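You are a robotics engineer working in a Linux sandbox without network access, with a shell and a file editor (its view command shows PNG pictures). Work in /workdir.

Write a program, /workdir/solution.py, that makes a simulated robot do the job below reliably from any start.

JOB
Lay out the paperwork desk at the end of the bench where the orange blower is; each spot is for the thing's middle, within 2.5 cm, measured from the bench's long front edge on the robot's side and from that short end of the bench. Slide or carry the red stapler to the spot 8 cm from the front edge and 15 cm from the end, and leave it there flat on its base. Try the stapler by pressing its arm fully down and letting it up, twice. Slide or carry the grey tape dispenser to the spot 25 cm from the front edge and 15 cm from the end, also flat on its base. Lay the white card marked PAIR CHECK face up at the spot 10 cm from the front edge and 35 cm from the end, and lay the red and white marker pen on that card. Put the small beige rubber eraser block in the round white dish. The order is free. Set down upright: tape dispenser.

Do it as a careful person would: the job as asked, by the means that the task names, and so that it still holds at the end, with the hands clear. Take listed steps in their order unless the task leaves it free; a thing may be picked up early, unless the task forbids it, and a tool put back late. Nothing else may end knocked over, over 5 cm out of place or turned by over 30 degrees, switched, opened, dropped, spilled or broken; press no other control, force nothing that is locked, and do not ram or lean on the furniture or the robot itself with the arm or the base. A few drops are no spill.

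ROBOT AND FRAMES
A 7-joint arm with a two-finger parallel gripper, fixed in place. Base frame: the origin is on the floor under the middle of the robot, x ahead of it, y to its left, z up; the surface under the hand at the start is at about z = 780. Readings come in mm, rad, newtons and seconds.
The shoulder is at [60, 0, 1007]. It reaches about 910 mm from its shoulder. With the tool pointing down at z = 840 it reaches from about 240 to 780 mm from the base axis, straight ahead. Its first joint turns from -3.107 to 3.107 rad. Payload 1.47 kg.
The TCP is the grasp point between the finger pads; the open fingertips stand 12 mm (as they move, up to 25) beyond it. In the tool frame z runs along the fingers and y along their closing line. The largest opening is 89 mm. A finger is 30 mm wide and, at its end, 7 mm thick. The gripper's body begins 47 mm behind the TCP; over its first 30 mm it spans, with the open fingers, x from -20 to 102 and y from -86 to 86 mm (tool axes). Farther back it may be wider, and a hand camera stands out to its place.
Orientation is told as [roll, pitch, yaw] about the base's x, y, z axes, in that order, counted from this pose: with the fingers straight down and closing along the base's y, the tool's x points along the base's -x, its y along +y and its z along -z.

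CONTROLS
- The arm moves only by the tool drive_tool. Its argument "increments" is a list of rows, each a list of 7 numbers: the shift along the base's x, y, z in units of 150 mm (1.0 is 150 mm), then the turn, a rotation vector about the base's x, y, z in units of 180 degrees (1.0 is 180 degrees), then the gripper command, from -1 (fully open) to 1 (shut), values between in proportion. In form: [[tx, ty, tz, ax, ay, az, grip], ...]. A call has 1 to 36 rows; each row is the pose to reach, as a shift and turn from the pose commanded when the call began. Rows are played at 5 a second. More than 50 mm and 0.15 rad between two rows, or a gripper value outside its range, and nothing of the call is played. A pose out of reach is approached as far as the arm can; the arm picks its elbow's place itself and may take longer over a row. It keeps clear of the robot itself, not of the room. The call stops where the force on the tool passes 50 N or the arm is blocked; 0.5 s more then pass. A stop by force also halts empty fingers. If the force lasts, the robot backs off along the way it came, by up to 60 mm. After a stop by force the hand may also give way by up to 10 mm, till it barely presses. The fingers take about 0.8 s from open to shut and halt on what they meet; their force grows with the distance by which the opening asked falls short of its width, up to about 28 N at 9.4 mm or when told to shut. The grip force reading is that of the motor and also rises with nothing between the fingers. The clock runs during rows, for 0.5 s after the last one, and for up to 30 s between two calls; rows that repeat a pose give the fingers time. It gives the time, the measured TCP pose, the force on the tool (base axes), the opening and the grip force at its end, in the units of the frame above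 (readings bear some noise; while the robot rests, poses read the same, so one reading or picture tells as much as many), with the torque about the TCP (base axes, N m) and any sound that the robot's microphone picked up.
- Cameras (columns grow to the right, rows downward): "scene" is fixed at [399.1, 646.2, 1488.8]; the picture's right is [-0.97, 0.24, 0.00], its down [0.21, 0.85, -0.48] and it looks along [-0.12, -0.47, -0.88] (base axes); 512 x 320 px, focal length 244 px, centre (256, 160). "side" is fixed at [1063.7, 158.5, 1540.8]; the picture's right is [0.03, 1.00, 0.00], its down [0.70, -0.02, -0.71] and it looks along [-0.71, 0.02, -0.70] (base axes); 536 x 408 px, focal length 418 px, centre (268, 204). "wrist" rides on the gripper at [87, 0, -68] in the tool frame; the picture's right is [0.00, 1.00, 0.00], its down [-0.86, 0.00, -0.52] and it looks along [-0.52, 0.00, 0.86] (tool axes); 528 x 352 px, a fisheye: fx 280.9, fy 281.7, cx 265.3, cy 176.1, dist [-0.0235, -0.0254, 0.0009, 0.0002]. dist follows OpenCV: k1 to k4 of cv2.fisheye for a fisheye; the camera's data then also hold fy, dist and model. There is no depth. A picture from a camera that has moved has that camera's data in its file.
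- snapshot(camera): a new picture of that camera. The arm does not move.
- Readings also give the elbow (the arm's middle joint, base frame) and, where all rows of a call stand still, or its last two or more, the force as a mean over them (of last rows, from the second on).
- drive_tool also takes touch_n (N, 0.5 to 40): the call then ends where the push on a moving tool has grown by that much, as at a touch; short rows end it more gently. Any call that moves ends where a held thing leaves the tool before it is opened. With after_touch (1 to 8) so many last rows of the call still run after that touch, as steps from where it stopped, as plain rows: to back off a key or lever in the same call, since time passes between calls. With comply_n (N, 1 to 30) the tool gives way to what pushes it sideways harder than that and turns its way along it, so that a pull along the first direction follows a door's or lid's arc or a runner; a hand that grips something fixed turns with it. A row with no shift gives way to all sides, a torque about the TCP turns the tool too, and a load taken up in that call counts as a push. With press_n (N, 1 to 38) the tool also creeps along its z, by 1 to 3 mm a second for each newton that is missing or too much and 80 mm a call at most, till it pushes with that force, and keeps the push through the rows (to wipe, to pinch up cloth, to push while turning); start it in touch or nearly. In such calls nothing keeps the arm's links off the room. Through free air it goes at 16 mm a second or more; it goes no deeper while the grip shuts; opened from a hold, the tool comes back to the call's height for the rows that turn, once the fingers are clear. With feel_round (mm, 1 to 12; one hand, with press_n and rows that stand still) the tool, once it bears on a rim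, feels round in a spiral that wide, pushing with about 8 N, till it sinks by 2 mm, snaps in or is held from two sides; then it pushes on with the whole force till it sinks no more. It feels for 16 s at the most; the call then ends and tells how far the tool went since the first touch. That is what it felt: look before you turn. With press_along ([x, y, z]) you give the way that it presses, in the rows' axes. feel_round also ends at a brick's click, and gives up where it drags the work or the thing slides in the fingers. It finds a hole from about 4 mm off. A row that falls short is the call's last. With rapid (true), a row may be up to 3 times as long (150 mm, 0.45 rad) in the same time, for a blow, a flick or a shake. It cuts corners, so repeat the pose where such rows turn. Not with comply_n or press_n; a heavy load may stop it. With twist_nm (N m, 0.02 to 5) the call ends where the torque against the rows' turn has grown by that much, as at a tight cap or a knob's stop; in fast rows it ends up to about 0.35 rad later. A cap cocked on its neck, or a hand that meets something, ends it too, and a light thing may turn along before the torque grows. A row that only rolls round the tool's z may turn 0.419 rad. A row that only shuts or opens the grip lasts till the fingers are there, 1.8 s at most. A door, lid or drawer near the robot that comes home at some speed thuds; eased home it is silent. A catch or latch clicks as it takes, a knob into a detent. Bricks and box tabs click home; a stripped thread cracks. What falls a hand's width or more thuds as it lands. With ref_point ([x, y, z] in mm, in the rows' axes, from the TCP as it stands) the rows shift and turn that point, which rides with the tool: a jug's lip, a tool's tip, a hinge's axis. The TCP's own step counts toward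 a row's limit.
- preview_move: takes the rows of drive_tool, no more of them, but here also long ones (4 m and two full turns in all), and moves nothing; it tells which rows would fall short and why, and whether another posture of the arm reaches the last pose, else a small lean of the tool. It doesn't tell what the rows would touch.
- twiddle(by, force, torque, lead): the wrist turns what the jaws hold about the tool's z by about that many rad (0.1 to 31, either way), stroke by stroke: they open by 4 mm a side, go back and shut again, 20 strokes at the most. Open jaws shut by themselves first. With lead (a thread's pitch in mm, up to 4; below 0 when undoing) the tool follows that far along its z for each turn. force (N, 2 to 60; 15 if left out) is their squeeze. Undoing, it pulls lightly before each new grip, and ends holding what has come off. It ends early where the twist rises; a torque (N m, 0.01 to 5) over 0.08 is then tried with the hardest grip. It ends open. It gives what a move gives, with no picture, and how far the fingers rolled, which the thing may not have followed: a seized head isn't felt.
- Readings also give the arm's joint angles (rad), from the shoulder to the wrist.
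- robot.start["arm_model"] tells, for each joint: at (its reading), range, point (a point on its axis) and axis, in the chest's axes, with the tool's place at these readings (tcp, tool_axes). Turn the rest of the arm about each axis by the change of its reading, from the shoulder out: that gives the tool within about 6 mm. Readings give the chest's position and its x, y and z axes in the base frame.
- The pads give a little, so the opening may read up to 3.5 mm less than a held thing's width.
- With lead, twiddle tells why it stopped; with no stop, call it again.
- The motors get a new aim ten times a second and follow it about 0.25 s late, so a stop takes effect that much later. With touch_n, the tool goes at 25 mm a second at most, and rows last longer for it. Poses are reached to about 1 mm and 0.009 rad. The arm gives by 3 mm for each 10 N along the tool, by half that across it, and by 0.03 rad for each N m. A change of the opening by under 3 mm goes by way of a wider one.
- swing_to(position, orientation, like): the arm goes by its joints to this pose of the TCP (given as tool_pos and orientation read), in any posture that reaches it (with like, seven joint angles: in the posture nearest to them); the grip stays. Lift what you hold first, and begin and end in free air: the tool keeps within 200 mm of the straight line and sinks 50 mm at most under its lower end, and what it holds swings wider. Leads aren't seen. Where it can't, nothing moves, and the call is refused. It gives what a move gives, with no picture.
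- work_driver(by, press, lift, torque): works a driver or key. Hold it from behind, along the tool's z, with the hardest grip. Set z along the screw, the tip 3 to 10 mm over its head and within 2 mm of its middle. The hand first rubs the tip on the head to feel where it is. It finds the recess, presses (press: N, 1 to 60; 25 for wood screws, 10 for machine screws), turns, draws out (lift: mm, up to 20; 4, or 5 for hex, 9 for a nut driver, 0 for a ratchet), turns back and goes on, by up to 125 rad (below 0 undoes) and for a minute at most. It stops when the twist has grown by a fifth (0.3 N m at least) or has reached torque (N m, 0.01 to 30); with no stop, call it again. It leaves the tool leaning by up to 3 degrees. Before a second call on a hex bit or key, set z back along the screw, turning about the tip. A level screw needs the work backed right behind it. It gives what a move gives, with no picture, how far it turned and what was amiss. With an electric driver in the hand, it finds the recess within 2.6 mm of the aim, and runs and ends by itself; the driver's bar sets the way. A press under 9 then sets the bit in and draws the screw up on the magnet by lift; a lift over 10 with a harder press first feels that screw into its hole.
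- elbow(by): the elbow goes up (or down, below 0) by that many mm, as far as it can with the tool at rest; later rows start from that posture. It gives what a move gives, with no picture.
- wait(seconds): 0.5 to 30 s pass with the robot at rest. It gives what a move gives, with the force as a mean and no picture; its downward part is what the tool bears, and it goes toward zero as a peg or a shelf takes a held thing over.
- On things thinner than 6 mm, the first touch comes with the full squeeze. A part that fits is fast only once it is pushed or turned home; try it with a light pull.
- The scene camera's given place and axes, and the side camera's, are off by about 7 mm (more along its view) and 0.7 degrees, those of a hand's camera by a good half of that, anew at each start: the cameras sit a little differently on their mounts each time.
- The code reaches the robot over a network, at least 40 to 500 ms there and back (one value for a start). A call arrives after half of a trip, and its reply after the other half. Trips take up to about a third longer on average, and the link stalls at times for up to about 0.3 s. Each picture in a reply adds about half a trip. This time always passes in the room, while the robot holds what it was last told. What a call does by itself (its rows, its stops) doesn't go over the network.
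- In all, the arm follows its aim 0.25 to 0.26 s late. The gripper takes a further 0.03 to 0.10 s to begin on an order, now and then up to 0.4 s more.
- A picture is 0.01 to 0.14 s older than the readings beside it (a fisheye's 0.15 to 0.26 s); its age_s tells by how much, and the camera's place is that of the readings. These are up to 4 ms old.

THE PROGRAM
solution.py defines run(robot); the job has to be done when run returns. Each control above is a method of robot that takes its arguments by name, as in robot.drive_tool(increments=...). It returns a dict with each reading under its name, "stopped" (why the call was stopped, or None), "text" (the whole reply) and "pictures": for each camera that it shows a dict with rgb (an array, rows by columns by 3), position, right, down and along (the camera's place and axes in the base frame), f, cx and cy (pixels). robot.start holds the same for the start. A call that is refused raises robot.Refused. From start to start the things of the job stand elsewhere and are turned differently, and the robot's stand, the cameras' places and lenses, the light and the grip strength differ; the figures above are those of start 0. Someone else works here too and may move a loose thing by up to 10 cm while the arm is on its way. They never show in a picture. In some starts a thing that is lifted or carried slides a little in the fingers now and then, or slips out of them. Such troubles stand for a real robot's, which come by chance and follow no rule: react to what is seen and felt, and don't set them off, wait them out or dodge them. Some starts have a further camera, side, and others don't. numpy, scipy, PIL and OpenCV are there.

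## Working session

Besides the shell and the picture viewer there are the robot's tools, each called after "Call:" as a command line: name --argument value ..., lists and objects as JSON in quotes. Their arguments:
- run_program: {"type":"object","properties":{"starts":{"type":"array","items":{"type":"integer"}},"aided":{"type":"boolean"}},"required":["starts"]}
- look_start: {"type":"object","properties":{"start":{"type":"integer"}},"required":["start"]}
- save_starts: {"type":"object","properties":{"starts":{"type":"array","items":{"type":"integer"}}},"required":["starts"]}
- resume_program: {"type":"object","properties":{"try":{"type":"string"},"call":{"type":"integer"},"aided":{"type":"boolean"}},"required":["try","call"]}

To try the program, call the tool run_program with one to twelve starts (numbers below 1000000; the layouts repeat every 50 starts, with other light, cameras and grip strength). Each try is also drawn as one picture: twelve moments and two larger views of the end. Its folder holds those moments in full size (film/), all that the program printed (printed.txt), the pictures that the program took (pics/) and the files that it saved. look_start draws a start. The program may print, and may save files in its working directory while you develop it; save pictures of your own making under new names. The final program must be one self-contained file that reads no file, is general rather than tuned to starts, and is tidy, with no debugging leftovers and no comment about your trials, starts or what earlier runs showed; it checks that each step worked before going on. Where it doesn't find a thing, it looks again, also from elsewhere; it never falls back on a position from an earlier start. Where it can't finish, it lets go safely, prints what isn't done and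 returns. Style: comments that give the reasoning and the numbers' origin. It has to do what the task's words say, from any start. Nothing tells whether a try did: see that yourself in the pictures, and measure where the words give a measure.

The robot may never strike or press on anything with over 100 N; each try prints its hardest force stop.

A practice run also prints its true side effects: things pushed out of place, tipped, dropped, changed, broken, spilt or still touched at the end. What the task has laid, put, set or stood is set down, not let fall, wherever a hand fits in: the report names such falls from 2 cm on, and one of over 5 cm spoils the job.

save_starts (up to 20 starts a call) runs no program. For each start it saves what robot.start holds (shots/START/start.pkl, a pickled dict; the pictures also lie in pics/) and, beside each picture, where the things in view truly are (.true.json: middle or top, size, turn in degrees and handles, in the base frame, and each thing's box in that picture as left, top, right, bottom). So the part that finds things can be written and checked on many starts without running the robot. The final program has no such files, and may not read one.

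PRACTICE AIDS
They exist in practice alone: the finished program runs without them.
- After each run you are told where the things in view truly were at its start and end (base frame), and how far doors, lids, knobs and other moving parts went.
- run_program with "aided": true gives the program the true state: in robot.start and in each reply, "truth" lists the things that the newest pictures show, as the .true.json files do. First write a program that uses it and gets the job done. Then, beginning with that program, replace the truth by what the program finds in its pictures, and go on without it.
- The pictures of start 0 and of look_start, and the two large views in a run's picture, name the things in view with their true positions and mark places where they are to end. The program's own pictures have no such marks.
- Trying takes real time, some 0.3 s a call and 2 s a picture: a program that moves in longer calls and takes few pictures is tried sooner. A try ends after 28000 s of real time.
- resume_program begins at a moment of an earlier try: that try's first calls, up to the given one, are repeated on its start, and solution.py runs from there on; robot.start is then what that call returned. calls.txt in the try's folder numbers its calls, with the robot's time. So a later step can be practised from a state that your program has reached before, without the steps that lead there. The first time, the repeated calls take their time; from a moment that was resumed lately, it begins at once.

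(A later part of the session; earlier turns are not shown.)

View /workdir/view/a.png

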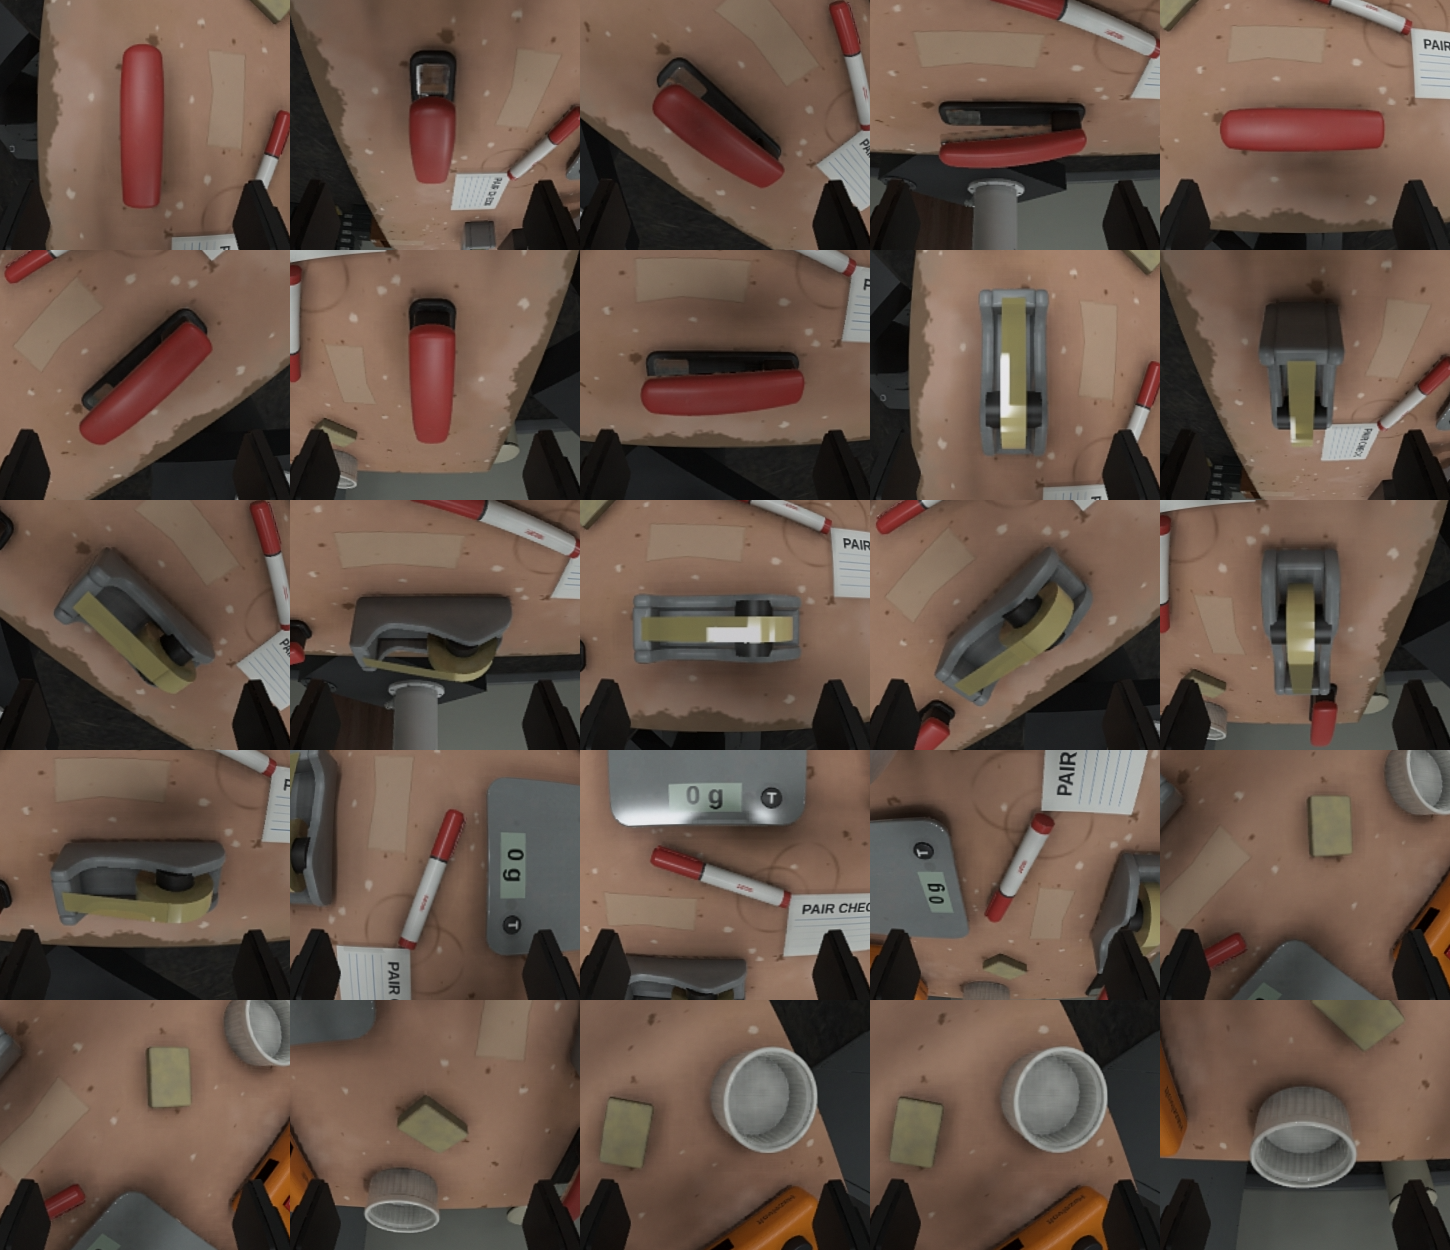

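```bash
cd /workdir
cat > solution.py <<'E'
import numpy as np, pickle
from scipy.spatial.transform import Rotation as Rot
R0=np.diag([-1.,1,-1])
def ori(yaw,tilt=0):
    return Rot.from_euler('ZY',[yaw,tilt],degrees=True).as_matrix()@R0
def run(robot):
    log=[]; T={t['name']:t for t in robot.start['truth']}
    S={'st':robot.start,'yaw':0,'tilt':0}
    def move(p,yaw,tilt,g=-1):
        p0=np.array(S['st']['tool_pos']); Ra=Rot.from_euler('xyz',S['st']['orientation']).as_matrix()@R0
        n=int(max(1,np.ceil(np.linalg.norm(p-p0)/45),np.ceil(np.hypot(yaw-S['yaw'],tilt-S['tilt'])/7.5)))
        rows=[[*((p-p0)*i/n/150),*(Rot.from_matrix(ori(S['yaw']+(yaw-S['yaw'])*i/n,S['tilt']+(tilt-S['tilt'])*i/n)@Ra.T).as_rotvec()/np.pi),g] for i in range(1,n+1)]
        S['st']=robot.drive_tool(increments=rows+[rows[-1]]*2); S['yaw']=yaw; S['tilt']=tilt
        e=np.linalg.norm(S['st']['tool_pos']-p)
        if e>3 or S['st']['stopped']: print('short',np.round(p),yaw,round(e),S['st']['stopped'],S['st']['joint angles'])
    def snap(tag):
        o=robot.snapshot(camera='wrist'); o['at']=S['st']; o['tag']=tag; log.append(o); T.update({t['name']:t for t in o['truth']})
    cam=lambda xy,z,yaw,tilt: np.array([*xy,z])-ori(yaw,tilt)@np.array([87,0,-68])
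    for k,b in enumerate((65,30,-5)):
        xy=480*np.array([np.cos(np.radians(b)),np.sin(np.radians(b))]); yaw=b-180
        p=cam(xy,1180,yaw,30)
        if k==0:
            S['st']=robot.swing_to(position=p.tolist(),orientation=[0,np.radians(30),np.radians(yaw)],like=[1.1,-0.5,0,1.7,0,1.4,0]); S['yaw']=yaw; S['tilt']=30
            print(S['st']['clock'],S['st']['joint angles'],S['st']['stopped'])
        move(p,yaw,30); snap('fan')
    b=np.array(T['bench end']['top'][:2]); U=np.array([1,-1])/2**.5; V=np.array([1,1])/2**.5
    C=b-240*U-170*V
    W=lambda u,v:C+u*U+v*V
    for u,v,z,yaw,tilt in ((700,270,1150,-170,30),(480,290,1150,-225,15),(170,360,1200,-135,30),(120,120,1130,-45,10)):
        move(cam(W(u,v),z,yaw,tilt),yaw,tilt); snap('survey')
    for n in ('dipping dish','crepe eraser','marker pen','check card','stapler','tape dispenser'):
        if n not in T: print('no',n); continue
        t=T[n]; yaw=(t['yaw']+215)%180-215
        if n=='dipping dish': yaw=-225
        if n in('stapler','tape dispenser'): yaw=-45
        z=940
        if n in('dipping dish','crepe eraser') and (np.array(t['centre'][:2])-C)@V>290: z=1030
        move(np.array([*S['st']['tool_pos'][:2],1030]),S['yaw'],0); move(np.array([*t['centre'][:2],1030]),yaw,0)
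        move(np.array([*t['centre'][:2],z]),yaw,0,g=-0.3); snap(n)
    pickle.dump(log,open('log.pkl','wb'))
E
```

```text
(no output)
```

Call:
run_program --starts '[51,104,11,162,214,65,17,119,20,71,9,7]' --aided true

```text
start 51: the program ran to its end; ended at 58 s after 39 calls; force stops 0; side effects: none; picture: runs/008_start51/film.png
truly, at the start (base frame, mm): stapler middle [613.0, 152.0, 796.0], turned -45.0 degrees; bench end top [325.0, 340.0, 780.0], turned -45.0 degrees; stapler arm middle [614.0, 151.0, 821.0], turned to -0.0 degrees (shut 0.0, open 9.0); tape dispenser middle [657.0, 19.0, 816.0], turned -45.0 degrees; check card middle [523.0, 156.0, 781.0], turned -45.0 degrees; marker pen middle [459.0, 291.0, 789.0], turned 122.0 degrees; crepe eraser middle [386.0, 439.0, 788.0], turned 1.0 degrees; dip dish top [291.0, 513.0, 788.0], turned 88.0 degrees; dipping dish middle [291.0, 513.0, 803.0], turned 88.0 degrees; heat dial middle [426.0, 617.0, 840.0], turned to -45.0 degrees (shut -45.0, open 45.0); blower switch middle [480.0, 566.0, 836.0], turned to -12.0 degrees (shut -12.0, open 12.0); parcel scale tare button middle [554.0, 314.0, 799.0], slid to -0.0 (shut 0.0, open 2.0)
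truly, at the end (base frame, mm): stapler middle [613.0, 152.0, 796.0], turned -45.0 degrees; bench end top [325.0, 340.0, 780.0], turned -45.0 degrees; stapler arm middle [614.0, 151.0, 821.0], turned to -0.0 degrees (shut 0.0, open 9.0); tape dispenser middle [657.0, 19.0, 816.0], turned -45.0 degrees; check card middle [523.0, 156.0, 781.0], turned -45.0 degrees; marker pen middle [459.0, 291.0, 789.0], turned 122.0 degrees; crepe eraser middle [386.0, 439.0, 788.0], turned 1.0 degrees; dip dish top [291.0, 513.0, 788.0], turned 88.0 degrees; short end of the ankle strap middle [693.0, 173.0, 866.0]; ankle strap middle [740.0, 170.0, 841.0]; ankle strap middle [678.0, 238.0, 843.0]; silver right shoe ankle chain middle [721.0, 224.0, 827.0], turned to 0.0 degrees (shut -70.0, open 70.0); right party shoe middle [775.0, 231.0, 834.0], turned -48.0 degrees; silver left shoe ankle chain middle [698.0, 248.0, 827.0], turned to 0.0 degrees (shut -70.0, open 70.0); lid of the unlabelled shoe box middle [902.0, 131.0, 850.0], turned -44.0 degrees; left party shoe middle [705.0, 302.0, 834.0], turned -41.0 degrees
truly, parts that move: stapler arm turns from 0 (shut) to 9 (open) degrees: -0 at the start, -0 to -0 on the way, -0 at the end; heat dial turns from -45 (shut) to 45 (open) degrees: -45 at the start, -45 to -45 on the way, -45 at the end; blower switch turns from -12 (shut) to 12 (open) degrees: -12 at the start, -12 to -12 on the way, -12 at the end; parcel scale tare button slides from 0 (shut) to 2 (open) mm: -0 at the start, -0 to -0 on the way, -0 at the end; blower head turns from -30 (shut) to 25 (open) degrees: -0 at the start, -0 to -0 on the way, -0 at the end; silver left shoe ankle chain turns from -70 (shut) to 70 (open) degrees: 0 at the start, 0 to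 0 on the way, 0 at the end; silver right shoe ankle chain turns from -70 (shut) to 70 (open) degrees: 0 at the start, 0 to 0 on the way, 0 at the end; top drawer slides from 0 (shut) to 315 (open) mm: 0 at the start, 0 to 0 on the way, 0 at the end
2.6 [0.386, -0.827, 0.698, 2.421, 0.682, 0.937, -0.379] None
short [ 437.  -38. 1078.] -185 3 None [-0.387, -0.782, 0.22, 2.55, 0.271, 0.852, -0.223]
short [ 533.  302. 1062.] -225 3 None [0.197, 0.3, 0.59, 1.459, -0.431, 1.433, 1.613]
short [ 291.  513. 1030.] -225 3 None [0.546, 0.387, 0.764, 1.459, -0.271, 1.405, 2.108]
short [ 523.  156. 1030.] -45.0 3 None [-0.623, 0.049, 0.97, 1.819, -0.042, 1.297, -2.002]
short [ 613.  154. 1030.] -45 4 None [-0.396, 0.478, 0.897, 1.414, -0.37, 1.429, -1.861]

start 104: the program ran to its end; ended at 60 s after 39 calls; force stops 0; side effects: none; picture: runs/008_start104/film.png
truly, at the start (base frame, mm): stapler middle [543.0, -89.0, 796.0], turned -45.0 degrees; bench end top [325.0, 339.0, 780.0], turned -45.0 degrees; stapler arm middle [544.0, -90.0, 821.0], turned to -0.0 degrees (shut 0.0, open 9.0); tape dispenser middle [636.0, -12.0, 816.0], turned -45.0 degrees; check card middle [523.0, 156.0, 781.0], turned -45.0 degrees; marker pen middle [421.0, 329.0, 789.0], turned 103.0 degrees; crepe eraser middle [257.0, 537.0, 788.0], turned -151.0 degrees; dip dish top [374.0, 506.0, 788.0], turned -179.0 degrees; parcel scale tare button middle [554.0, 314.0, 799.0], slid to -0.0 (shut 0.0, open 2.0); dipping dish middle [374.0, 506.0, 803.0], turned -179.0 degrees; blower switch middle [480.0, 565.0, 836.0], turned to -12.0 degrees (shut -12.0, open 12.0); parcel scale middle [576.0, 414.0, 789.0], turned -45.0 degrees; heat dial middle [426.0, 617.0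, 840.0], turned to -45.0 degrees (shut -45.0, open 45.0); blower head middle [514.0, 656.0, 945.0], turned to -0.0 degrees (shut -30.0, open 25.0); ankle strap middle [679.0, 237.0, 843.0]; left party shoe middle [705.0, 302.0, 834.0], turned -41.0 degrees
truly, at the end (base frame, mm): stapler middle [543.0, -89.0, 796.0], turned -45.0 degrees; bench end top [325.0, 339.0, 780.0], turned -45.0 degrees; stapler arm middle [544.0, -90.0, 821.0], turned to -0.0 degrees (shut 0.0, open 9.0); tape dispenser middle [636.0, -12.0, 816.0], turned -45.0 degrees; check card middle [523.0, 156.0, 781.0], turned -45.0 degrees; marker pen middle [421.0, 329.0, 789.0], turned 103.0 degrees; crepe eraser middle [257.0, 537.0, 788.0], turned -151.0 degrees; dip dish top [374.0, 506.0, 788.0], turned -179.0 degrees; short end of the ankle strap middle [693.0, 173.0, 866.0]; ankle strap middle [740.0, 170.0, 841.0]; ankle strap middle [679.0, 237.0, 843.0]; silver right shoe ankle chain middle [721.0, 224.0, 827.0], turned to 0.0 degrees (shut -70.0, open 70.0); right party shoe middle [775.0, 231.0, 834.0], turned -48.0 degrees; silver left shoe ankle chain middle [698.0, 248.0, 827.0], turned to 0.0 degrees (shut -70.0, open 70.0); lid of the unlabelled shoe box middle [902.0, 131.0, 850.0], turned -44.0 degrees; left party shoe middle [705.0, 302.0, 834.0], turned -41.0 degrees
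truly, parts that move: stapler arm turns from 0 (shut) to 9 (open) degrees: -0 at the start, -0 to -0 on the way, -0 at the end; parcel scale tare button slides from 0 (shut) to 2 (open) mm: -0 at the start, -0 to -0 on the way, -0 at the end; blower switch turns from -12 (shut) to 12 (open) degrees: -12 at the start, -12 to -12 on the way, -12 at the end; heat dial turns from -45 (shut) to 45 (open) degrees: -45 at the start, -45 to -45 on the way, -45 at the end; blower head turns from -30 (shut) to 25 (open) degrees: -0 at the start, -0 to -0 on the way, -0 at the end; silver left shoe ankle chain turns from -70 (shut) to 70 (open) degrees: 0 at the start, 0 to 0 on the way, 0 at the end; silver right shoe ankle chain turns from -70 (shut) to 70 (open) degrees: 0 at the start, 0 to 0 on the way, 0 at the end; top drawer slides from 0 (shut) to 315 (open) mm: 0 at the start, 0 to 0 on the way, 0 at the end
3.1 [0.377, -0.829, 0.702, 2.417, 0.688, 0.944, -0.38] None

start 11: the program ran to its end; ended at 70 s after 39 calls; force stops 0; side effects: none; picture: runs/008_start11/film.png
truly, at the start (base frame, mm): stapler middle [600.0, 186.0, 796.0], turned -45.0 degrees; bench end top [325.0, 340.0, 780.0], turned -45.0 degrees; stapler arm middle [601.0, 185.0, 821.0], turned to -0.0 degrees (shut 0.0, open 9.0); tape dispenser middle [657.0, -58.0, 816.0], turned -45.0 degrees; check card middle [523.0, 156.0, 781.0], turned -45.0 degrees; marker pen middle [465.0, 290.0, 789.0], turned 120.0 degrees; crepe eraser middle [358.0, 274.0, 788.0], turned 80.0 degrees; dip dish top [333.0, 419.0, 788.0], turned -27.0 degrees; short end of the ankle strap middle [629.0, 235.0, 866.0]; short end of the ankle strap middle [693.0, 173.0, 866.0]; ankle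 strap middle [678.0, 238.0, 843.0]; ankle strap middle [740.0, 170.0, 841.0]; parcel scale tare button middle [554.0, 314.0, 799.0], slid to -0.0 (shut 0.0, open 2.0); silver left shoe ankle chain middle [698.0, 248.0, 827.0], turned to 0.0 degrees (shut -70.0, open 70.0); silver right shoe ankle chain middle [721.0, 224.0, 827.0], turned to 0.0 degrees (shut -70.0, open 70.0)
truly, at the end (base frame, mm): stapler middle [600.0, 186.0, 796.0], turned -45.0 degrees; bench end top [325.0, 340.0, 780.0], turned -45.0 degrees; stapler arm middle [601.0, 185.0, 821.0], turned to -0.0 degrees (shut 0.0, open 9.0); tape dispenser middle [657.0, -58.0, 816.0], turned -45.0 degrees; check card middle [523.0, 156.0, 781.0], turned -45.0 degrees; marker pen middle [465.0, 290.0, 789.0], turned 120.0 degrees; crepe eraser middle [358.0, 274.0, 788.0], turned 80.0 degrees; dip dish top [333.0, 419.0, 788.0], turned -27.0 degrees; short end of the ankle strap middle [693.0, 173.0, 866.0]; ankle strap middle [740.0, 170.0, 841.0]; short end of the ankle strap middle [629.0, 235.0, 866.0]; silver right shoe ankle chain middle [721.0, 224.0, 827.0], turned to 0.0 degrees (shut -70.0, open 70.0); right party shoe middle [775.0, 231.0, 834.0], turned -48.0 degrees; ankle strap middle [678.0, 238.0, 843.0]; lid of the unlabelled shoe box middle [902.0, 131.0, 850.0], turned -44.0 degrees; silver left shoe ankle chain middle [698.0, 248.0, 827.0], turned to 0.0 degrees (shut -70.0, open 70.0)
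truly, parts that move: stapler arm turns from 0 (shut) to 9 (open) degrees: -0 at the start, -0 to -0 on the way, -0 at the end; parcel scale tare button slides from 0 (shut) to 2 (open) mm: -0 at the start, -0 to -0 on the way, -0 at the end; silver left shoe ankle chain turns from -70 (shut) to 70 (open) degrees: 0 at the start, 0 to 0 on the way, 0 at the end; silver right shoe ankle chain turns from -70 (shut) to 70 (open) degrees: 0 at the start, 0 to 0 on the way, 0 at the end; heat dial turns from -45 (shut) to 45 (open) degrees: -45 at the start, -45 to -45 on the way, -45 at the end; blower switch turns from -12 (shut) to 12 (open) degrees: -12 at the start, -12 to -12 on the way, -12 at the end; blower head turns from -30 (shut) to 25 (open) degrees: -0 at the start, -0 to -0 on the way, -0 at the end
3.3 [0.384, -0.826, 0.7, 2.419, 0.679, 0.939, -0.375] None
short [ 380.  219. 1078.] -150 3 None [0.017, -0.819, 0.461, 2.512, 0.487, 0.894, -0.307]

start 162: the program ran to its end; ended at 77 s after 39 calls; force stops 0; side effects: none; picture: runs/008_start162/film.png
truly, at the start (base frame, mm): stapler middle [655.0, 9.0, 796.0], turned -45.0 degrees; bench end top [396.0, 340.0, 780.0], turned -45.0 degrees; stapler arm middle [656.0, 8.0, 821.0], turned to -0.0 degrees (shut 0.0, open 9.0); tape dispenser middle [723.0, 70.0, 816.0], turned -45.0 degrees; check card middle [546.0, 187.0, 781.0], turned -45.0 degrees; marker pen middle [453.0, 384.0, 789.0], turned -135.0 degrees; crepe eraser middle [462.0, 296.0, 788.0], turned -17.0 degrees; dip dish top [430.0, 543.0, 788.0], turned 52.0 degrees; short end of the ankle strap middle [700.0, 235.0, 866.0]; parcel scale tare button middle [625.0, 314.0, 799.0], slid to -0.0 (shut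 0.0, open 2.0)
truly, at the end (base frame, mm): stapler middle [655.0, 9.0, 796.0], turned -45.0 degrees; bench end top [396.0, 340.0, 780.0], turned -45.0 degrees; stapler arm middle [656.0, 8.0, 821.0], turned to -0.0 degrees (shut 0.0, open 9.0); tape dispenser middle [723.0, 70.0, 816.0], turned -45.0 degrees; check card middle [546.0, 187.0, 781.0], turned -45.0 degrees; marker pen middle [453.0, 384.0, 789.0], turned -135.0 degrees; crepe eraser middle [462.0, 296.0, 788.0], turned -17.0 degrees; dip dish top [430.0, 543.0, 788.0], turned 52.0 degrees; short end of the ankle strap middle [763.0, 173.0, 866.0]; ankle strap middle [811.0, 170.0, 841.0]; short end of the ankle strap middle [700.0, 235.0, 866.0]; ankle strap middle [749.0, 238.0, 843.0]; silver right shoe ankle chain middle [792.0, 224.0, 827.0], turned to 0.0 degrees (shut -70.0, open 70.0); right party shoe middle [846.0, 231.0, 834.0], turned -48.0 degrees; silver left shoe ankle chain middle [769.0, 248.0, 827.0], turned to 0.0 degrees (shut -70.0, open 70.0); left party shoe middle [775.0, 302.0, 834.0], turned -41.0 degrees
truly, parts that move: stapler arm turns from 0 (shut) to 9 (open) degrees: -0 at the start, -0 to -0 on the way, -0 at the end; parcel scale tare button slides from 0 (shut) to 2 (open) mm: -0 at the start, -0 to -0 on the way, -0 at the end; heat dial turns from -45 (shut) to 45 (open) degrees: -45 at the start, -45 to -45 on the way, -45 at the end; silver right shoe ankle chain turns from -70 (shut) to 70 (open) degrees: 0 at the start, 0 to 0 on the way, 0 at the end; silver left shoe ankle chain turns from -70 (shut) to 70 (open) degrees: 0 at the start, 0 to 0 on the way, 0 at the end; blower head turns from -30 (shut) to 25 (open) degrees: -0 at the start, -0 to -0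 on the way, -0 at the end; blower switch turns from -12 (shut) to 12 (open) degrees: -12 at the start, -12 to -12 on the way, -12 at the end
3.2 [0.387, -0.82, 0.693, 2.419, 0.684, 0.937, -0.382] None
short [ 437.  -38. 1078.] -185 4 None [-0.408, -0.784, 0.236, 2.545, 0.293, 0.855, -0.244]
short [ 751.   78. 1048.] -170 3 None [-0.278, 0.429, 0.476, 1.497, -0.241, 0.74, 0.072]
short [ 546.  187. 1030.] -45.0 3 None [-0.23, 0.182, 0.665, 1.679, -0.113, 1.318, -1.899]
short [546. 187. 940.] -45.0 3 None [-0.223, 0.23, 0.641, 1.892, -0.162, 1.07, -1.874]

start 214: the program ran to its end; ended at 58 s after 39 calls; force stops 0; side effects: none; picture: runs/008_start214/film.png
truly, at the start (base frame, mm): stapler middle [484.0, 35.0, 796.0], turned -45.0 degrees; bench end top [325.0, 339.0, 780.0], turned -45.0 degrees; stapler arm middle [485.0, 34.0, 821.0], turned to -0.0 degrees (shut 0.0, open 9.0); tape dispenser middle [690.0, 1.0, 816.0], turned -45.0 degrees; check card middle [587.0, 119.0, 781.0], turned -45.0 degrees; marker pen middle [445.0, 304.0, 789.0], turned -45.0 degrees; crepe eraser middle [445.0, 474.0, 788.0], turned -45.0 degrees; dip dish top [310.0, 453.0, 788.0], turned 23.0 degrees; dipping dish middle [310.0, 453.0, 803.0], turned 23.0 degrees; heat dial middle [426.0, 617.0, 840.0], turned to -45.0 degrees (shut -45.0, open 45.0)
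truly, at the end (base frame, mm): stapler middle [484.0, 35.0, 796.0], turned -45.0 degrees; bench end top [325.0, 339.0, 780.0], turned -45.0 degrees; stapler arm middle [485.0, 34.0, 821.0], turned to -0.0 degrees (shut 0.0, open 9.0); tape dispenser middle [690.0, 1.0, 816.0], turned -45.0 degrees; check card middle [587.0, 119.0, 781.0], turned -45.0 degrees; marker pen middle [445.0, 304.0, 789.0], turned -45.0 degrees; crepe eraser middle [445.0, 474.0, 788.0], turned -45.0 degrees; dip dish top [310.0, 453.0, 788.0], turned 23.0 degrees; short end of the ankle strap middle [693.0, 173.0, 866.0]; ankle strap middle [740.0, 170.0, 841.0]; silver right shoe ankle chain middle [721.0, 224.0, 827.0], turned to 0.0 degrees (shut -70.0, open 70.0); right party shoe middle [775.0, 231.0, 834.0], turned -48.0 degrees; ankle strap middle [679.0, 237.0, 843.0]; lid of the unlabelled shoe box middle [902.0, 131.0, 850.0], turned -44.0 degrees; silver left shoe ankle chain middle [698.0, 248.0, 827.0], turned to 0.0 degrees (shut -70.0, open 70.0); shoe box middle [902.0, 131.0, 822.0], turned -44.0 degrees
truly, parts that move: stapler arm turns from 0 (shut) to 9 (open) degrees: -0 at the start, -0 to -0 on the way, -0 at the end; heat dial turns from -45 (shut) to 45 (open) degrees: -45 at the start, -45 to -45 on the way, -45 at the end; blower switch turns from -12 (shut) to 12 (open) degrees: -12 at the start, -12 to -12 on the way, -12 at the end; blower head turns from -30 (shut) to 25 (open) degrees: -0 at the start, -0 to -0 on the way, -0 at the end; parcel scale tare button slides from 0 (shut) to 2 (open) mm: -0 at the start, -0 to -0 on the way, -0 at the end; silver left shoe ankle chain turns from -70 (shut) to 70 (open) degrees: 0 at the start, 0 to 0 on the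 way, 0 at the end; silver right shoe ankle chain turns from -70 (shut) to 70 (open) degrees: 0 at the start, 0 to 0 on the way, 0 at the end
2.3 [0.387, -0.824, 0.693, 2.423, 0.689, 0.937, -0.386] None
short [ 381.  494. 1098.] -135 3 None [0.215, -0.021, 0.806, 1.883, -0.154, 0.763, 0.319]

start 65: the program ran to its end; ended at 69 s after 39 calls; force stops 0; side effects: none; picture: runs/008_start65/film.png
truly, at the start (base frame, mm): stapler middle [509.0, 3.0, 796.0], turned -45.0 degrees; bench end top [325.0, 339.0, 780.0], turned -45.0 degrees; stapler arm middle [510.0, 2.0, 821.0], turned to -0.0 degrees (shut 0.0, open 9.0); tape dispenser middle [547.0, 77.0, 816.0], turned -45.0 degrees; check card middle [621.0, 126.0, 781.0], turned -45.0 degrees; marker pen middle [470.0, 303.0, 789.0], turned 148.0 degrees; crepe eraser middle [282.0, 511.0, 788.0], turned -53.0 degrees; dip dish top [325.0, 594.0, 788.0], turned -45.0 degrees; dipping dish middle [325.0, 594.0, 803.0], turned -45.0 degrees; heat dial middle [426.0, 617.0, 840.0], turned to -45.0 degrees (shut -45.0, open 45.0); blower switch middle [480.0, 565.0, 836.0], turned to -12.0 degrees (shut -12.0, open 12.0); blower head middle [514.0, 656.0, 945.0], turned to -0.0 degrees (shut -30.0, open 25.0); hot-air blower middle [491.0, 633.0, 872.0], turned -45.0 degrees; parcel scale tare button middle [554.0, 314.0, 799.0], slid to -0.0 (shut 0.0, open 2.0); parcel scale middle [576.0, 414.0, 789.0], turned -45.0 degrees
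truly, at the end (base frame, mm): stapler middle [509.0, 3.0, 796.0], turned -45.0 degrees; bench end top [325.0, 339.0, 780.0], turned -45.0 degrees; stapler arm middle [510.0, 2.0, 821.0], turned to -0.0 degrees (shut 0.0, open 9.0); tape dispenser middle [547.0, 77.0, 816.0], turned -45.0 degrees; check card middle [621.0, 126.0, 781.0], turned -45.0 degrees; marker pen middle [470.0, 303.0, 789.0], turned 148.0 degrees; crepe eraser middle [282.0, 511.0, 788.0], turned -53.0 degrees; dip dish top [325.0, 594.0, 788.0], turned -45.0 degrees; short end of the ankle strap middle [693.0, 173.0, 866.0]; short end of the ankle strap middle [629.0, 234.0, 866.0]; ankle strap middle [679.0, 237.0, 843.0]; ankle strap middle [740.0, 170.0, 841.0]; silver right shoe ankle chain middle [721.0, 224.0, 827.0], turned to 0.0 degrees (shut -70.0, open 70.0); silver left shoe ankle chain middle [698.0, 248.0, 827.0], turned to 0.0 degrees (shut -70.0, open 70.0); left party shoe middle [705.0, 302.0, 834.0], turned -41.0 degrees; right party shoe middle [775.0, 231.0, 834.0], turned -48.0 degrees
truly, parts that move: stapler arm turns from 0 (shut) to 9 (open) degrees: -0 at the start, -0 to -0 on the way, -0 at the end; heat dial turns from -45 (shut) to 45 (open) degrees: -45 at the start, -45 to -45 on the way, -45 at the end; blower switch turns from -12 (shut) to 12 (open) degrees: -12 at the start, -12 to -12 on the way, -12 at the end; blower head turns from -30 (shut) to 25 (open) degrees: -0 at the start, -0 to -0 on the way, -0 at the end; parcel scale tare button slides from 0 (shut) to 2 (open) mm: -0 at the start, -0 to -0 on the way, -0 at the end; silver left shoe ankle chain turns from -70 (shut) to 70 (open) degrees: 0 at the start, 0 to 0 on the way, 0 at the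 end; silver right shoe ankle chain turns from -70 (shut) to 70 (open) degrees: 0 at the start, 0 to 0 on the way, 0 at the end; top drawer slides from 0 (shut) to 315 (open) mm: 0 at the start, 0 to 0 on the way, 0 at the end
2.6 [0.384, -0.826, 0.698, 2.421, 0.688, 0.939, -0.379] None
short [ 380.  219. 1078.] -150 3 None [0.019, -0.819, 0.461, 2.513, 0.483, 0.899, -0.304]
short [ 621.  126. 1030.] -45.0 3 None [-0.489, 0.506, 0.969, 1.414, -0.412, 1.438, -1.881]

start 17: the program ran to its end; ended at 61 s after 39 calls; force stops 0; side effects: none; picture: runs/008_start17/film.png
truly, at the start (base frame, mm): stapler middle [455.0, 115.0, 796.0], turned -45.0 degrees; bench end top [360.0, 375.0, 780.0], turned -45.0 degrees; stapler arm middle [456.0, 114.0, 821.0], turned to -0.0 degrees (shut 0.0, open 9.0); tape dispenser middle [750.0, 64.0, 816.0], turned -45.0 degrees; check card middle [611.0, 159.0, 781.0], turned -45.0 degrees; marker pen middle [484.0, 354.0, 789.0], turned 143.0 degrees; crepe eraser middle [481.0, 509.0, 788.0], turned -45.0 degrees; dip dish top [379.0, 554.0, 788.0], turned 23.0 degrees; dipping dish middle [379.0, 554.0, 803.0], turned 23.0 degrees
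truly, at the end (base frame, mm): stapler middle [455.0, 115.0, 796.0], turned -45.0 degrees; bench end top [360.0, 375.0, 780.0], turned -45.0 degrees; stapler arm middle [456.0, 114.0, 821.0], turned to -0.0 degrees (shut 0.0, open 9.0); tape dispenser middle [750.0, 64.0, 816.0], turned -45.0 degrees; check card middle [611.0, 159.0, 781.0], turned -45.0 degrees; marker pen middle [484.0, 354.0, 789.0], turned 143.0 degrees; crepe eraser middle [481.0, 509.0, 788.0], turned -45.0 degrees; dip dish top [379.0, 554.0, 788.0], turned 23.0 degrees; short end of the ankle strap middle [728.0, 209.0, 866.0]; ankle strap middle [776.0, 206.0, 841.0]; right party shoe middle [811.0, 267.0, 834.0], turned -48.0 degrees; silver right shoe ankle chain middle [757.0, 259.0, 827.0], turned to 0.0 degrees (shut -70.0, open 70.0); lid of the unlabelled shoe box middle [937.0, 167.0, 850.0], turned -44.0 degrees; ankle strap middle [714.0, 273.0, 843.0]; short end of the ankle strap middle [664.0, 270.0, 866.0]; silver left shoe ankle chain middle [733.0, 283.0, 827.0], turned to 0.0 degrees (shut -70.0, open 70.0)
truly, parts that move: stapler arm turns from 0 (shut) to 9 (open) degrees: -0 at the start, -0 to -0 on the way, -0 at the end; heat dial turns from -45 (shut) to 45 (open) degrees: -45 at the start, -45 to -45 on the way, -45 at the end; parcel scale tare button slides from 0 (shut) to 2 (open) mm: -0 at the start, -0 to -0 on the way, -0 at the end; silver left shoe ankle chain turns from -70 (shut) to 70 (open) degrees: 0 at the start, 0 to 0 on the way, 0 at the end; silver right shoe ankle chain turns from -70 (shut) to 70 (open) degrees: 0 at the start, 0 to 0 on the way, 0 at the end; blower head turns from -30 (shut) to 25 (open) degrees: -0 at the start, -0 to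 -0 on the way, -0 at the end; blower switch turns from -12 (shut) to 12 (open) degrees: -12 at the start, -12 to -12 on the way, -12 at the end
2.4 [0.386, -0.819, 0.695, 2.416, 0.681, 0.941, -0.382] None
short [ 715.  113. 1048.] -170 3 None [-0.309, 0.316, 0.553, 1.667, -0.262, 0.691, 0.159]
short [ 750.   64. 1030.] -45 29 None [-0.066, 1.021, 0.887, 0.405, -0.763, 1.841, -2.103]

start 119: the program ran to its end; ended at 59 s after 39 calls; force stops 0; side effects: none; picture: runs/008_start119/film.png
truly, at the start (base frame, mm): stapler middle [575.0, -53.0, 796.0], turned -45.0 degrees; bench end top [325.0, 340.0, 780.0], turned -45.0 degrees; stapler arm middle [576.0, -54.0, 821.0], turned to -0.0 degrees (shut 0.0, open 9.0); tape dispenser middle [687.0, 7.0, 816.0], turned -45.0 degrees; check card middle [566.0, 109.0, 781.0], turned -45.0 degrees; marker pen middle [445.0, 304.0, 789.0], turned -45.0 degrees; crepe eraser middle [384.0, 491.0, 788.0], turned -71.0 degrees; dip dish top [298.0, 435.0, 788.0], turned 140.0 degrees; dipping dish middle [298.0, 435.0, 803.0], turned 140.0 degrees; parcel scale tare button middle [554.0, 314.0, 799.0], slid to -0.0 (shut 0.0, open 2.0); short end of the ankle strap middle [629.0, 235.0, 866.0]; parcel scale middle [576.0, 414.0, 789.0], turned -45.0 degrees; blower switch middle [480.0, 566.0, 836.0], turned to -12.0 degrees (shut -12.0, open 12.0); ankle strap middle [678.0, 238.0, 843.0]; short end of the ankle strap middle [693.0, 173.0, 866.0]; left party shoe middle [705.0, 302.0, 834.0], turned -41.0 degrees
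truly, at the end (base frame, mm): stapler middle [575.0, -53.0, 796.0], turned -45.0 degrees; bench end top [325.0, 340.0, 780.0], turned -45.0 degrees; stapler arm middle [576.0, -54.0, 821.0], turned to -0.0 degrees (shut 0.0, open 9.0); tape dispenser middle [687.0, 7.0, 816.0], turned -45.0 degrees; check card middle [566.0, 109.0, 781.0], turned -45.0 degrees; marker pen middle [445.0, 304.0, 789.0], turned -45.0 degrees; crepe eraser middle [384.0, 491.0, 788.0], turned -71.0 degrees; short end of the ankle strap middle [693.0, 173.0, 866.0]; ankle strap middle [740.0, 170.0, 841.0]; short end of the ankle strap middle [629.0, 235.0, 866.0]; silver right shoe ankle chain middle [721.0, 224.0, 827.0], turned to 0.0 degrees (shut -70.0, open 70.0); right party shoe middle [775.0, 231.0, 834.0], turned -48.0 degrees; ankle strap middle [678.0, 238.0, 843.0]; lid of the unlabelled shoe box middle [902.0, 131.0, 850.0], turned -44.0 degrees; silver left shoe ankle chain middle [698.0, 248.0, 827.0], turned to 0.0 degrees (shut -70.0, open 70.0); shoe box middle [902.0, 131.0, 822.0], turned -44.0 degrees
truly, parts that move: stapler arm turns from 0 (shut) to 9 (open) degrees: -0 at the start, -0 to -0 on the way, -0 at the end; parcel scale tare button slides from 0 (shut) to 2 (open) mm: -0 at the start, -0 to -0 on the way, -0 at the end; blower switch turns from -12 (shut) to 12 (open) degrees: -12 at the start, -12 to -12 on the way, -12 at the end; heat dial turns from -45 (shut) to 45 (open) degrees: -45 at the start, -45 to -45 on the way, -45 at the end; blower head turns from -30 (shut) to 25 (open) degrees: -0 at the start, -0 to -0 on the way, -0 at the end; silver left shoe ankle chain turns from -70 (shut) to 70 (open) degrees: 0 at the start, 0 to 0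 on the way, 0 at the end; silver right shoe ankle chain turns from -70 (shut) to 70 (open) degrees: 0 at the start, 0 to 0 on the way, 0 at the end
3.0 [0.389, -0.822, 0.695, 2.419, 0.675, 0.937, -0.372] None
short [ 437.  -38. 1078.] -185 5 None [-0.401, -0.787, 0.236, 2.548, 0.29, 0.86, -0.234]
short [ 381.  495. 1098.] -135 3 None [0.239, -0.007, 0.785, 1.878, -0.175, 0.759, 0.342]
short [ 566.  109. 1030.] -45.0 4 None [-0.916, 0.901, 1.728, 1.628, -0.885, 1.662, -1.559]
short [566. 109. 940.] -45.0 4 None [-0.962, 0.986, 1.651, 1.822, -0.988, 1.496, -1.494]
short [ 575.  -53. 1030.] -45 3 None [-1.215, 0.972, 1.784, 1.628, -0.958, 1.719, -1.833]
short [ 576.  -52. 1030.] -45 4 None [-1.216, 0.97, 1.794, 1.632, -0.948, 1.719, -1.824]

start 20: the program ran to its end; ended at 59 s after 39 calls; force stops 0; side effects: none; picture: runs/008_start20/film.png
truly, at the start (base frame, mm): stapler middle [473.0, 118.0, 796.0], turned -45.0 degrees; bench end top [396.0, 340.0, 780.0], turned -45.0 degrees; stapler arm middle [474.0, 117.0, 821.0], turned to -0.0 degrees (shut 0.0, open 9.0); tape dispenser middle [725.0, 29.0, 816.0], turned -45.0 degrees; check card middle [594.0, 156.0, 781.0], turned -45.0 degrees; marker pen middle [488.0, 342.0, 789.0], turned -52.0 degrees; crepe eraser middle [476.0, 526.0, 788.0], turned -35.0 degrees; dip dish top [346.0, 475.0, 788.0], turned 7.0 degrees; dipping dish middle [346.0, 475.0, 803.0], turned 7.0 degrees; parcel scale tare button middle [625.0, 314.0, 799.0], slid to -0.0 (shut 0.0, open 2.0)
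truly, at the end (base frame, mm): stapler middle [473.0, 118.0, 796.0], turned -45.0 degrees; bench end top [396.0, 340.0, 780.0], turned -45.0 degrees; stapler arm middle [474.0, 117.0, 821.0], turned to -0.0 degrees (shut 0.0, open 9.0); tape dispenser middle [725.0, 29.0, 816.0], turned -45.0 degrees; check card middle [594.0, 156.0, 781.0], turned -45.0 degrees; marker pen middle [488.0, 342.0, 789.0], turned -52.0 degrees; crepe eraser middle [476.0, 526.0, 788.0], turned -35.0 degrees; dip dish top [346.0, 475.0, 788.0], turned 7.0 degrees; short end of the ankle strap middle [763.0, 173.0, 866.0]; ankle strap middle [811.0, 170.0, 841.0]; short end of the ankle strap middle [700.0, 235.0, 866.0]; ankle strap middle [749.0, 238.0, 843.0]; silver right shoe ankle chain middle [792.0, 224.0, 827.0], turned to 0.0 degrees (shut -70.0, open 70.0); right party shoe middle [846.0, 231.0, 834.0], turned -48.0 degrees; silver left shoe ankle chain middle [769.0, 248.0, 827.0], turned to 0.0 degrees (shut -70.0, open 70.0); lid of the unlabelled shoe box middle [972.0, 131.0, 850.0], turned -44.0 degrees
truly, parts that move: stapler arm turns from 0 (shut) to 9 (open) degrees: -0 at the start, -0 to -0 on the way, -0 at the end; parcel scale tare button slides from 0 (shut) to 2 (open) mm: -0 at the start, -0 to -0 on the way, -0 at the end; heat dial turns from -45 (shut) to 45 (open) degrees: -45 at the start, -45 to -45 on the way, -45 at the end; silver right shoe ankle chain turns from -70 (shut) to 70 (open) degrees: 0 at the start, 0 to 0 on the way, 0 at the end; silver left shoe ankle chain turns from -70 (shut) to 70 (open) degrees: 0 at the start, 0 to 0 on the way, 0 at the end; blower head turns from -30 (shut) to 25 (open) degrees: -0 at the start, -0 to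 -0 on the way, -0 at the end; blower switch turns from -12 (shut) to 12 (open) degrees: -12 at the start, -12 to -12 on the way, -12 at the end; top drawer slides from 0 (shut) to 315 (open) mm: 0 at the start, 0 to 0 on the way, 0 at the end
3.0 [0.394, -0.819, 0.693, 2.419, 0.67, 0.935, -0.37] None
short [ 751.   78. 1048.] -170 3 None [-0.284, 0.415, 0.482, 1.524, -0.237, 0.731, 0.07]
short [ 476.  526. 1030.] -215.0 5 None [0.798, 1.009, 0.572, 0.361, -0.487, 1.819, 1.616]
short [ 489.  339. 1030.] -52.0 3 None [-0.25, 0.494, 1.204, 1.531, -0.463, 1.436, -1.255]
short [ 594.  156. 1030.] -45.0 3 None [-0.613, 0.539, 1.208, 1.501, -0.508, 1.449, -1.749]
short [ 596.  156. 1030.] -45.0 3 None [-0.623, 0.534, 1.216, 1.504, -0.501, 1.449, -1.751]
short [ 725.   29. 1030.] -45 5 None [-0.209, 0.958, 0.887, 0.583, -0.709, 1.768, -2.117]
short [725.  29. 940.] -45 3 None [-0.412, 0.948, 0.962, 0.979, -0.728, 1.51, -2.018]

start 71: the program ran to its end; ended at 60 s after 39 calls; force stops 0; side effects: none; picture: runs/008_start71/film.png
truly, at the start (base frame, mm): stapler middle [566.0, -54.0, 796.0], turned -45.0 degrees; bench end top [325.0, 340.0, 780.0], turned -45.0 degrees; stapler arm middle [567.0, -55.0, 821.0], turned to -0.0 degrees (shut 0.0, open 9.0); tape dispenser middle [609.0, -6.0, 816.0], turned -45.0 degrees; check card middle [600.0, 125.0, 781.0], turned -45.0 degrees; marker pen middle [445.0, 304.0, 789.0], turned -45.0 degrees; crepe eraser middle [391.0, 497.0, 788.0], turned -90.0 degrees; dip dish top [247.0, 524.0, 788.0], turned 39.0 degrees; short end of the ankle strap middle [693.0, 173.0, 866.0]; ankle strap middle [678.0, 238.0, 843.0]; parcel scale tare button middle [554.0, 314.0, 799.0], slid to -0.0 (shut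 0.0, open 2.0)
truly, at the end (base frame, mm): stapler middle [566.0, -54.0, 796.0], turned -45.0 degrees; bench end top [325.0, 340.0, 780.0], turned -45.0 degrees; stapler arm middle [567.0, -55.0, 821.0], turned to -0.0 degrees (shut 0.0, open 9.0); tape dispenser middle [609.0, -6.0, 816.0], turned -45.0 degrees; check card middle [600.0, 125.0, 781.0], turned -45.0 degrees; marker pen middle [445.0, 304.0, 789.0], turned -45.0 degrees; crepe eraser middle [391.0, 497.0, 788.0], turned -90.0 degrees; dip dish top [247.0, 524.0, 788.0], turned 39.0 degrees; short end of the ankle strap middle [693.0, 173.0, 866.0]; ankle strap middle [740.0, 170.0, 841.0]; ankle strap middle [678.0, 238.0, 843.0]; silver right shoe ankle chain middle [721.0, 224.0, 827.0], turned to 0.0 degrees (shut -70.0, open 70.0); right party shoe middle [775.0, 231.0, 834.0], turned -48.0 degrees; silver left shoe ankle chain middle [698.0, 248.0, 827.0], turned to 0.0 degrees (shut -70.0, open 70.0); left party shoe middle [705.0, 302.0, 834.0], turned -41.0 degrees; lid of the unlabelled shoe box middle [902.0, 131.0, 850.0], turned -44.0 degrees
truly, parts that move: stapler arm turns from 0 (shut) to 9 (open) degrees: -0 at the start, -0 to -0 on the way, -0 at the end; parcel scale tare button slides from 0 (shut) to 2 (open) mm: -0 at the start, -0 to -0 on the way, -0 at the end; heat dial turns from -45 (shut) to 45 (open) degrees: -45 at the start, -45 to -45 on the way, -45 at the end; blower switch turns from -12 (shut) to 12 (open) degrees: -12 at the start, -12 to -12 on the way, -12 at the end; blower head turns from -30 (shut) to 25 (open) degrees: -0 at the start, -0 to -0 on the way, -0 at the end; silver left shoe ankle chain turns from -70 (shut) to 70 (open) degrees: 0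 at the start, 0 to 0 on the way, 0 at the end; silver right shoe ankle chain turns from -70 (shut) to 70 (open) degrees: 0 at the start, 0 to 0 on the way, 0 at the end
3.0 [0.384, -0.826, 0.698, 2.421, 0.686, 0.939, -0.382] None
short [ 680.   78. 1048.] -170 3 None [-0.347, 0.164, 0.497, 1.836, -0.084, 0.642, 0.003]
short [ 533.  302. 1062.] -225 3 None [0.206, 0.291, 0.574, 1.466, -0.419, 1.442, 1.606]
short [ 381.  495. 1098.] -135 3 None [0.267, -0.005, 0.757, 1.868, -0.168, 0.777, 0.328]
short [247. 524. 940.] -225 4 None [0.548, 0.41, 0.799, 1.731, -0.316, 1.133, 2.222]
short [ 246.  522. 1030.] -225 4 None [0.583, 0.358, 0.805, 1.503, -0.26, 1.395, 2.194]
short [445. 304. 940.] -45.0 4 None [-0.649, 0.621, 1.539, 1.979, -0.66, 1.225, -1.216]
short [600. 125. 940.] -45.0 3 None [-0.81, 0.812, 1.415, 1.696, -0.826, 1.368, -1.614]
short [ 566.  -54. 1030.] -45 5 None [-1.323, 0.752, 1.691, 1.707, -0.749, 1.555, -1.93]

start 9: the program ran to its end; ended at 66 s after 39 calls; force stops 0; side effects: none; picture: runs/008_start9/film.png
truly, at the start (base frame, mm): stapler middle [532.0, -100.0, 796.0], turned -45.0 degrees; bench end top [290.0, 304.0, 780.0], turned -45.0 degrees; stapler arm middle [533.0, -101.0, 821.0], turned to -0.0 degrees (shut 0.0, open 9.0); tape dispenser middle [567.0, -17.0, 816.0], turned -45.0 degrees; check card middle [452.0, 131.0, 781.0], turned -45.0 degrees; marker pen middle [432.0, 240.0, 789.0], turned 126.0 degrees; crepe eraser middle [301.0, 279.0, 788.0], turned -131.0 degrees; dip dish top [235.0, 478.0, 788.0], turned 56.0 degrees; short end of the ankle strap middle [657.0, 138.0, 866.0]; short end of the ankle strap middle [594.0, 199.0, 866.0]; ankle strap middle [643.0, 202.0, 843.0]
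truly, at the end (base frame, mm): stapler middle [532.0, -100.0, 796.0], turned -45.0 degrees; bench end top [290.0, 304.0, 780.0], turned -45.0 degrees; stapler arm middle [533.0, -101.0, 821.0], turned to -0.0 degrees (shut 0.0, open 9.0); tape dispenser middle [567.0, -17.0, 816.0], turned -45.0 degrees; check card middle [452.0, 131.0, 781.0], turned -45.0 degrees; marker pen middle [432.0, 240.0, 789.0], turned 126.0 degrees; crepe eraser middle [301.0, 279.0, 788.0], turned -131.0 degrees; dip dish top [235.0, 478.0, 788.0], turned 56.0 degrees; short end of the ankle strap middle [657.0, 138.0, 866.0]; ankle strap middle [705.0, 135.0, 841.0]; short end of the ankle strap middle [594.0, 199.0, 866.0]; ankle strap middle [643.0, 202.0, 843.0]; silver right shoe ankle chain middle [686.0, 188.0, 827.0], turned to 0.0 degrees (shut -70.0, open 70.0); silver left shoe ankle chain middle [663.0, 212.0, 827.0], turned to 0.0 degrees (shut -70.0, open 70.0); right party shoe middle [740.0, 196.0, 834.0], turned -48.0 degrees; left party shoe middle [669.0, 266.0, 834.0], turned -41.0 degrees
truly, parts that move: stapler arm turns from 0 (shut) to 9 (open) degrees: -0 at the start, -0 to -0 on the way, -0 at the end; heat dial turns from -45 (shut) to 45 (open) degrees: -45 at the start, -45 to -45 on the way, -45 at the end; blower switch turns from -12 (shut) to 12 (open) degrees: -12 at the start, -12 to -12 on the way, -12 at the end; blower head turns from -30 (shut) to 25 (open) degrees: -0 at the start, -0 to -0 on the way, -0 at the end; parcel scale tare button slides from 0 (shut) to 2 (open) mm: -0 at the start, -0 to -0 on the way, -0 at the end; silver left shoe ankle chain turns from -70 (shut) to 70 (open) degrees: 0 at the start, 0 to 0 on the way, 0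 at the end; silver right shoe ankle chain turns from -70 (shut) to 70 (open) degrees: 0 at the start, 0 to 0 on the way, 0 at the end
4.0 [0.379, -0.829, 0.7, 2.419, 0.691, 0.941, -0.389] None
short [ 432.  240. 1030.] -54.0 3 None [0.372, -0.131, 0.187, 1.997, 0.028, 1.278, -1.644]

start 7: the program crashed; ended at 31 s after 18 calls; force stops 0; side effects: none; picture: runs/008_start7/film.png
truly, at the start (base frame, mm): stapler middle [483.0, 59.0, 796.0], turned -45.0 degrees; bench end top [325.0, 410.0, 780.0], turned -45.0 degrees; stapler arm middle [484.0, 58.0, 821.0], turned to -0.0 degrees (shut 0.0, open 9.0); tape dispenser middle [656.0, 27.0, 816.0], turned -45.0 degrees; check card middle [469.0, 265.0, 781.0], turned -45.0 degrees; marker pen middle [445.0, 375.0, 789.0], turned -45.0 degrees; crepe eraser middle [347.0, 514.0, 788.0], turned 174.0 degrees; dip dish top [306.0, 643.0, 788.0], turned 3.0 degrees; short end of the ankle strap middle [692.0, 244.0, 866.0]; short end of the ankle strap middle [629.0, 305.0, 866.0]; ankle strap middle [740.0, 241.0, 841.0]; ankle strap middle [678.0, 308.0, 843.0]
truly, at the end (base frame, mm): stapler middle [483.0, 59.0, 796.0], turned -45.0 degrees; bench end top [325.0, 410.0, 780.0], turned -45.0 degrees; stapler arm middle [484.0, 58.0, 821.0], turned to -0.0 degrees (shut 0.0, open 9.0); tape dispenser middle [656.0, 27.0, 816.0], turned -45.0 degrees; check card middle [469.0, 265.0, 781.0], turned -45.0 degrees; marker pen middle [445.0, 375.0, 789.0], turned -45.0 degrees; crepe eraser middle [347.0, 514.0, 788.0], turned 174.0 degrees; dip dish top [306.0, 643.0, 788.0], turned 3.0 degrees; dipping dish middle [306.0, 643.0, 803.0], turned 3.0 degrees; heat dial middle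 [426.0, 688.0, 840.0], turned to -45.0 degrees (shut -45.0, open 45.0); blower head middle [514.0, 727.0, 945.0], turned to -0.0 degrees (shut -30.0, open 25.0); blower switch middle [480.0, 636.0, 836.0], turned to -12.0 degrees (shut -12.0, open 12.0); hot-air blower middle [491.0, 704.0, 872.0], turned -45.0 degrees; blower fan middle [552.0, 765.0, 945.0], turned to 0.0 degrees (shut 0.0, open 360.0); parcel scale middle [576.0, 485.0, 789.0], turned -45.0 degrees; parcel scale tare button middle [554.0, 385.0, 799.0], slid to -0.0 (shut 0.0, open 2.0)
truly, parts that move: stapler arm turns from 0 (shut) to 9 (open) degrees: -0 at the start, -0 to -0 on the way, -0 at the end; heat dial turns from -45 (shut) to 45 (open) degrees: -45 at the start, -45 to -45 on the way, -45 at the end; blower switch turns from -12 (shut) to 12 (open) degrees: -12 at the start, -12 to -12 on the way, -12 at the end; parcel scale tare button slides from 0 (shut) to 2 (open) mm: -0 at the start, -0 to -0 on the way, -0 at the end; silver left shoe ankle chain turns from -70 (shut) to 70 (open) degrees: 0 at the start, 0 to 0 on the way, 0 at the end; silver right shoe ankle chain turns from -70 (shut) to 70 (open) degrees: 0 at the start, 0 to 0 on the way, 0 at the end; blower head turns from -30 (shut) to 25 (open) degrees: -0 at the start, -0 to -0 on the way, -0 at the end; blower fan turns from 0 (shut) to 360 (open) degrees: 0 at the start, 0 to 0 on the way, 0 at the end
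3.3 [0.384, -0.824, 0.696, 2.421, 0.686, 0.939, -0.384] None
short [ 680.  148. 1048.] -170 7 None [-0.363, 0.199, 0.661, 1.799, -0.264, 0.674, 0.243]
short [ 533.  372. 1062.] -225 5 None [0.372, 0.504, 0.592, 1.19, -0.536, 1.557, 1.705]
short [ 381.  565. 1098.] -135 4 None [0.278, 0.375, 1.009, 1.546, -0.628, 0.96, 0.651]
short [ 306.  643. 1030.] -225 21 None [1.112, 1.012, 0.517, 0.353, -0.45, 1.813, 1.815]
Traceback (most recent call last):
  File "solution.py", line 39, in run
    move(np.array([*t['centre'][:2],z]),yaw,0,g=-0.3); snap(n)
    ~~~~^^^^^^^^^^^^^^^^^^^^^^^^^^^^^^^^^^^^^^^^^^^^^
  File "solution.py", line 13, in move
    S['st']=robot.drive_tool(increments=rows+[rows[-1]]*2); S['yaw']=yaw; S['tilt']=tilt
            ~~~~~~~~~~~~~~~~^^^^^^^^^^^^^^^^^^^^^^^^^^^^^^
Refused: row 1 steps farther than a row can; nothing moved
```

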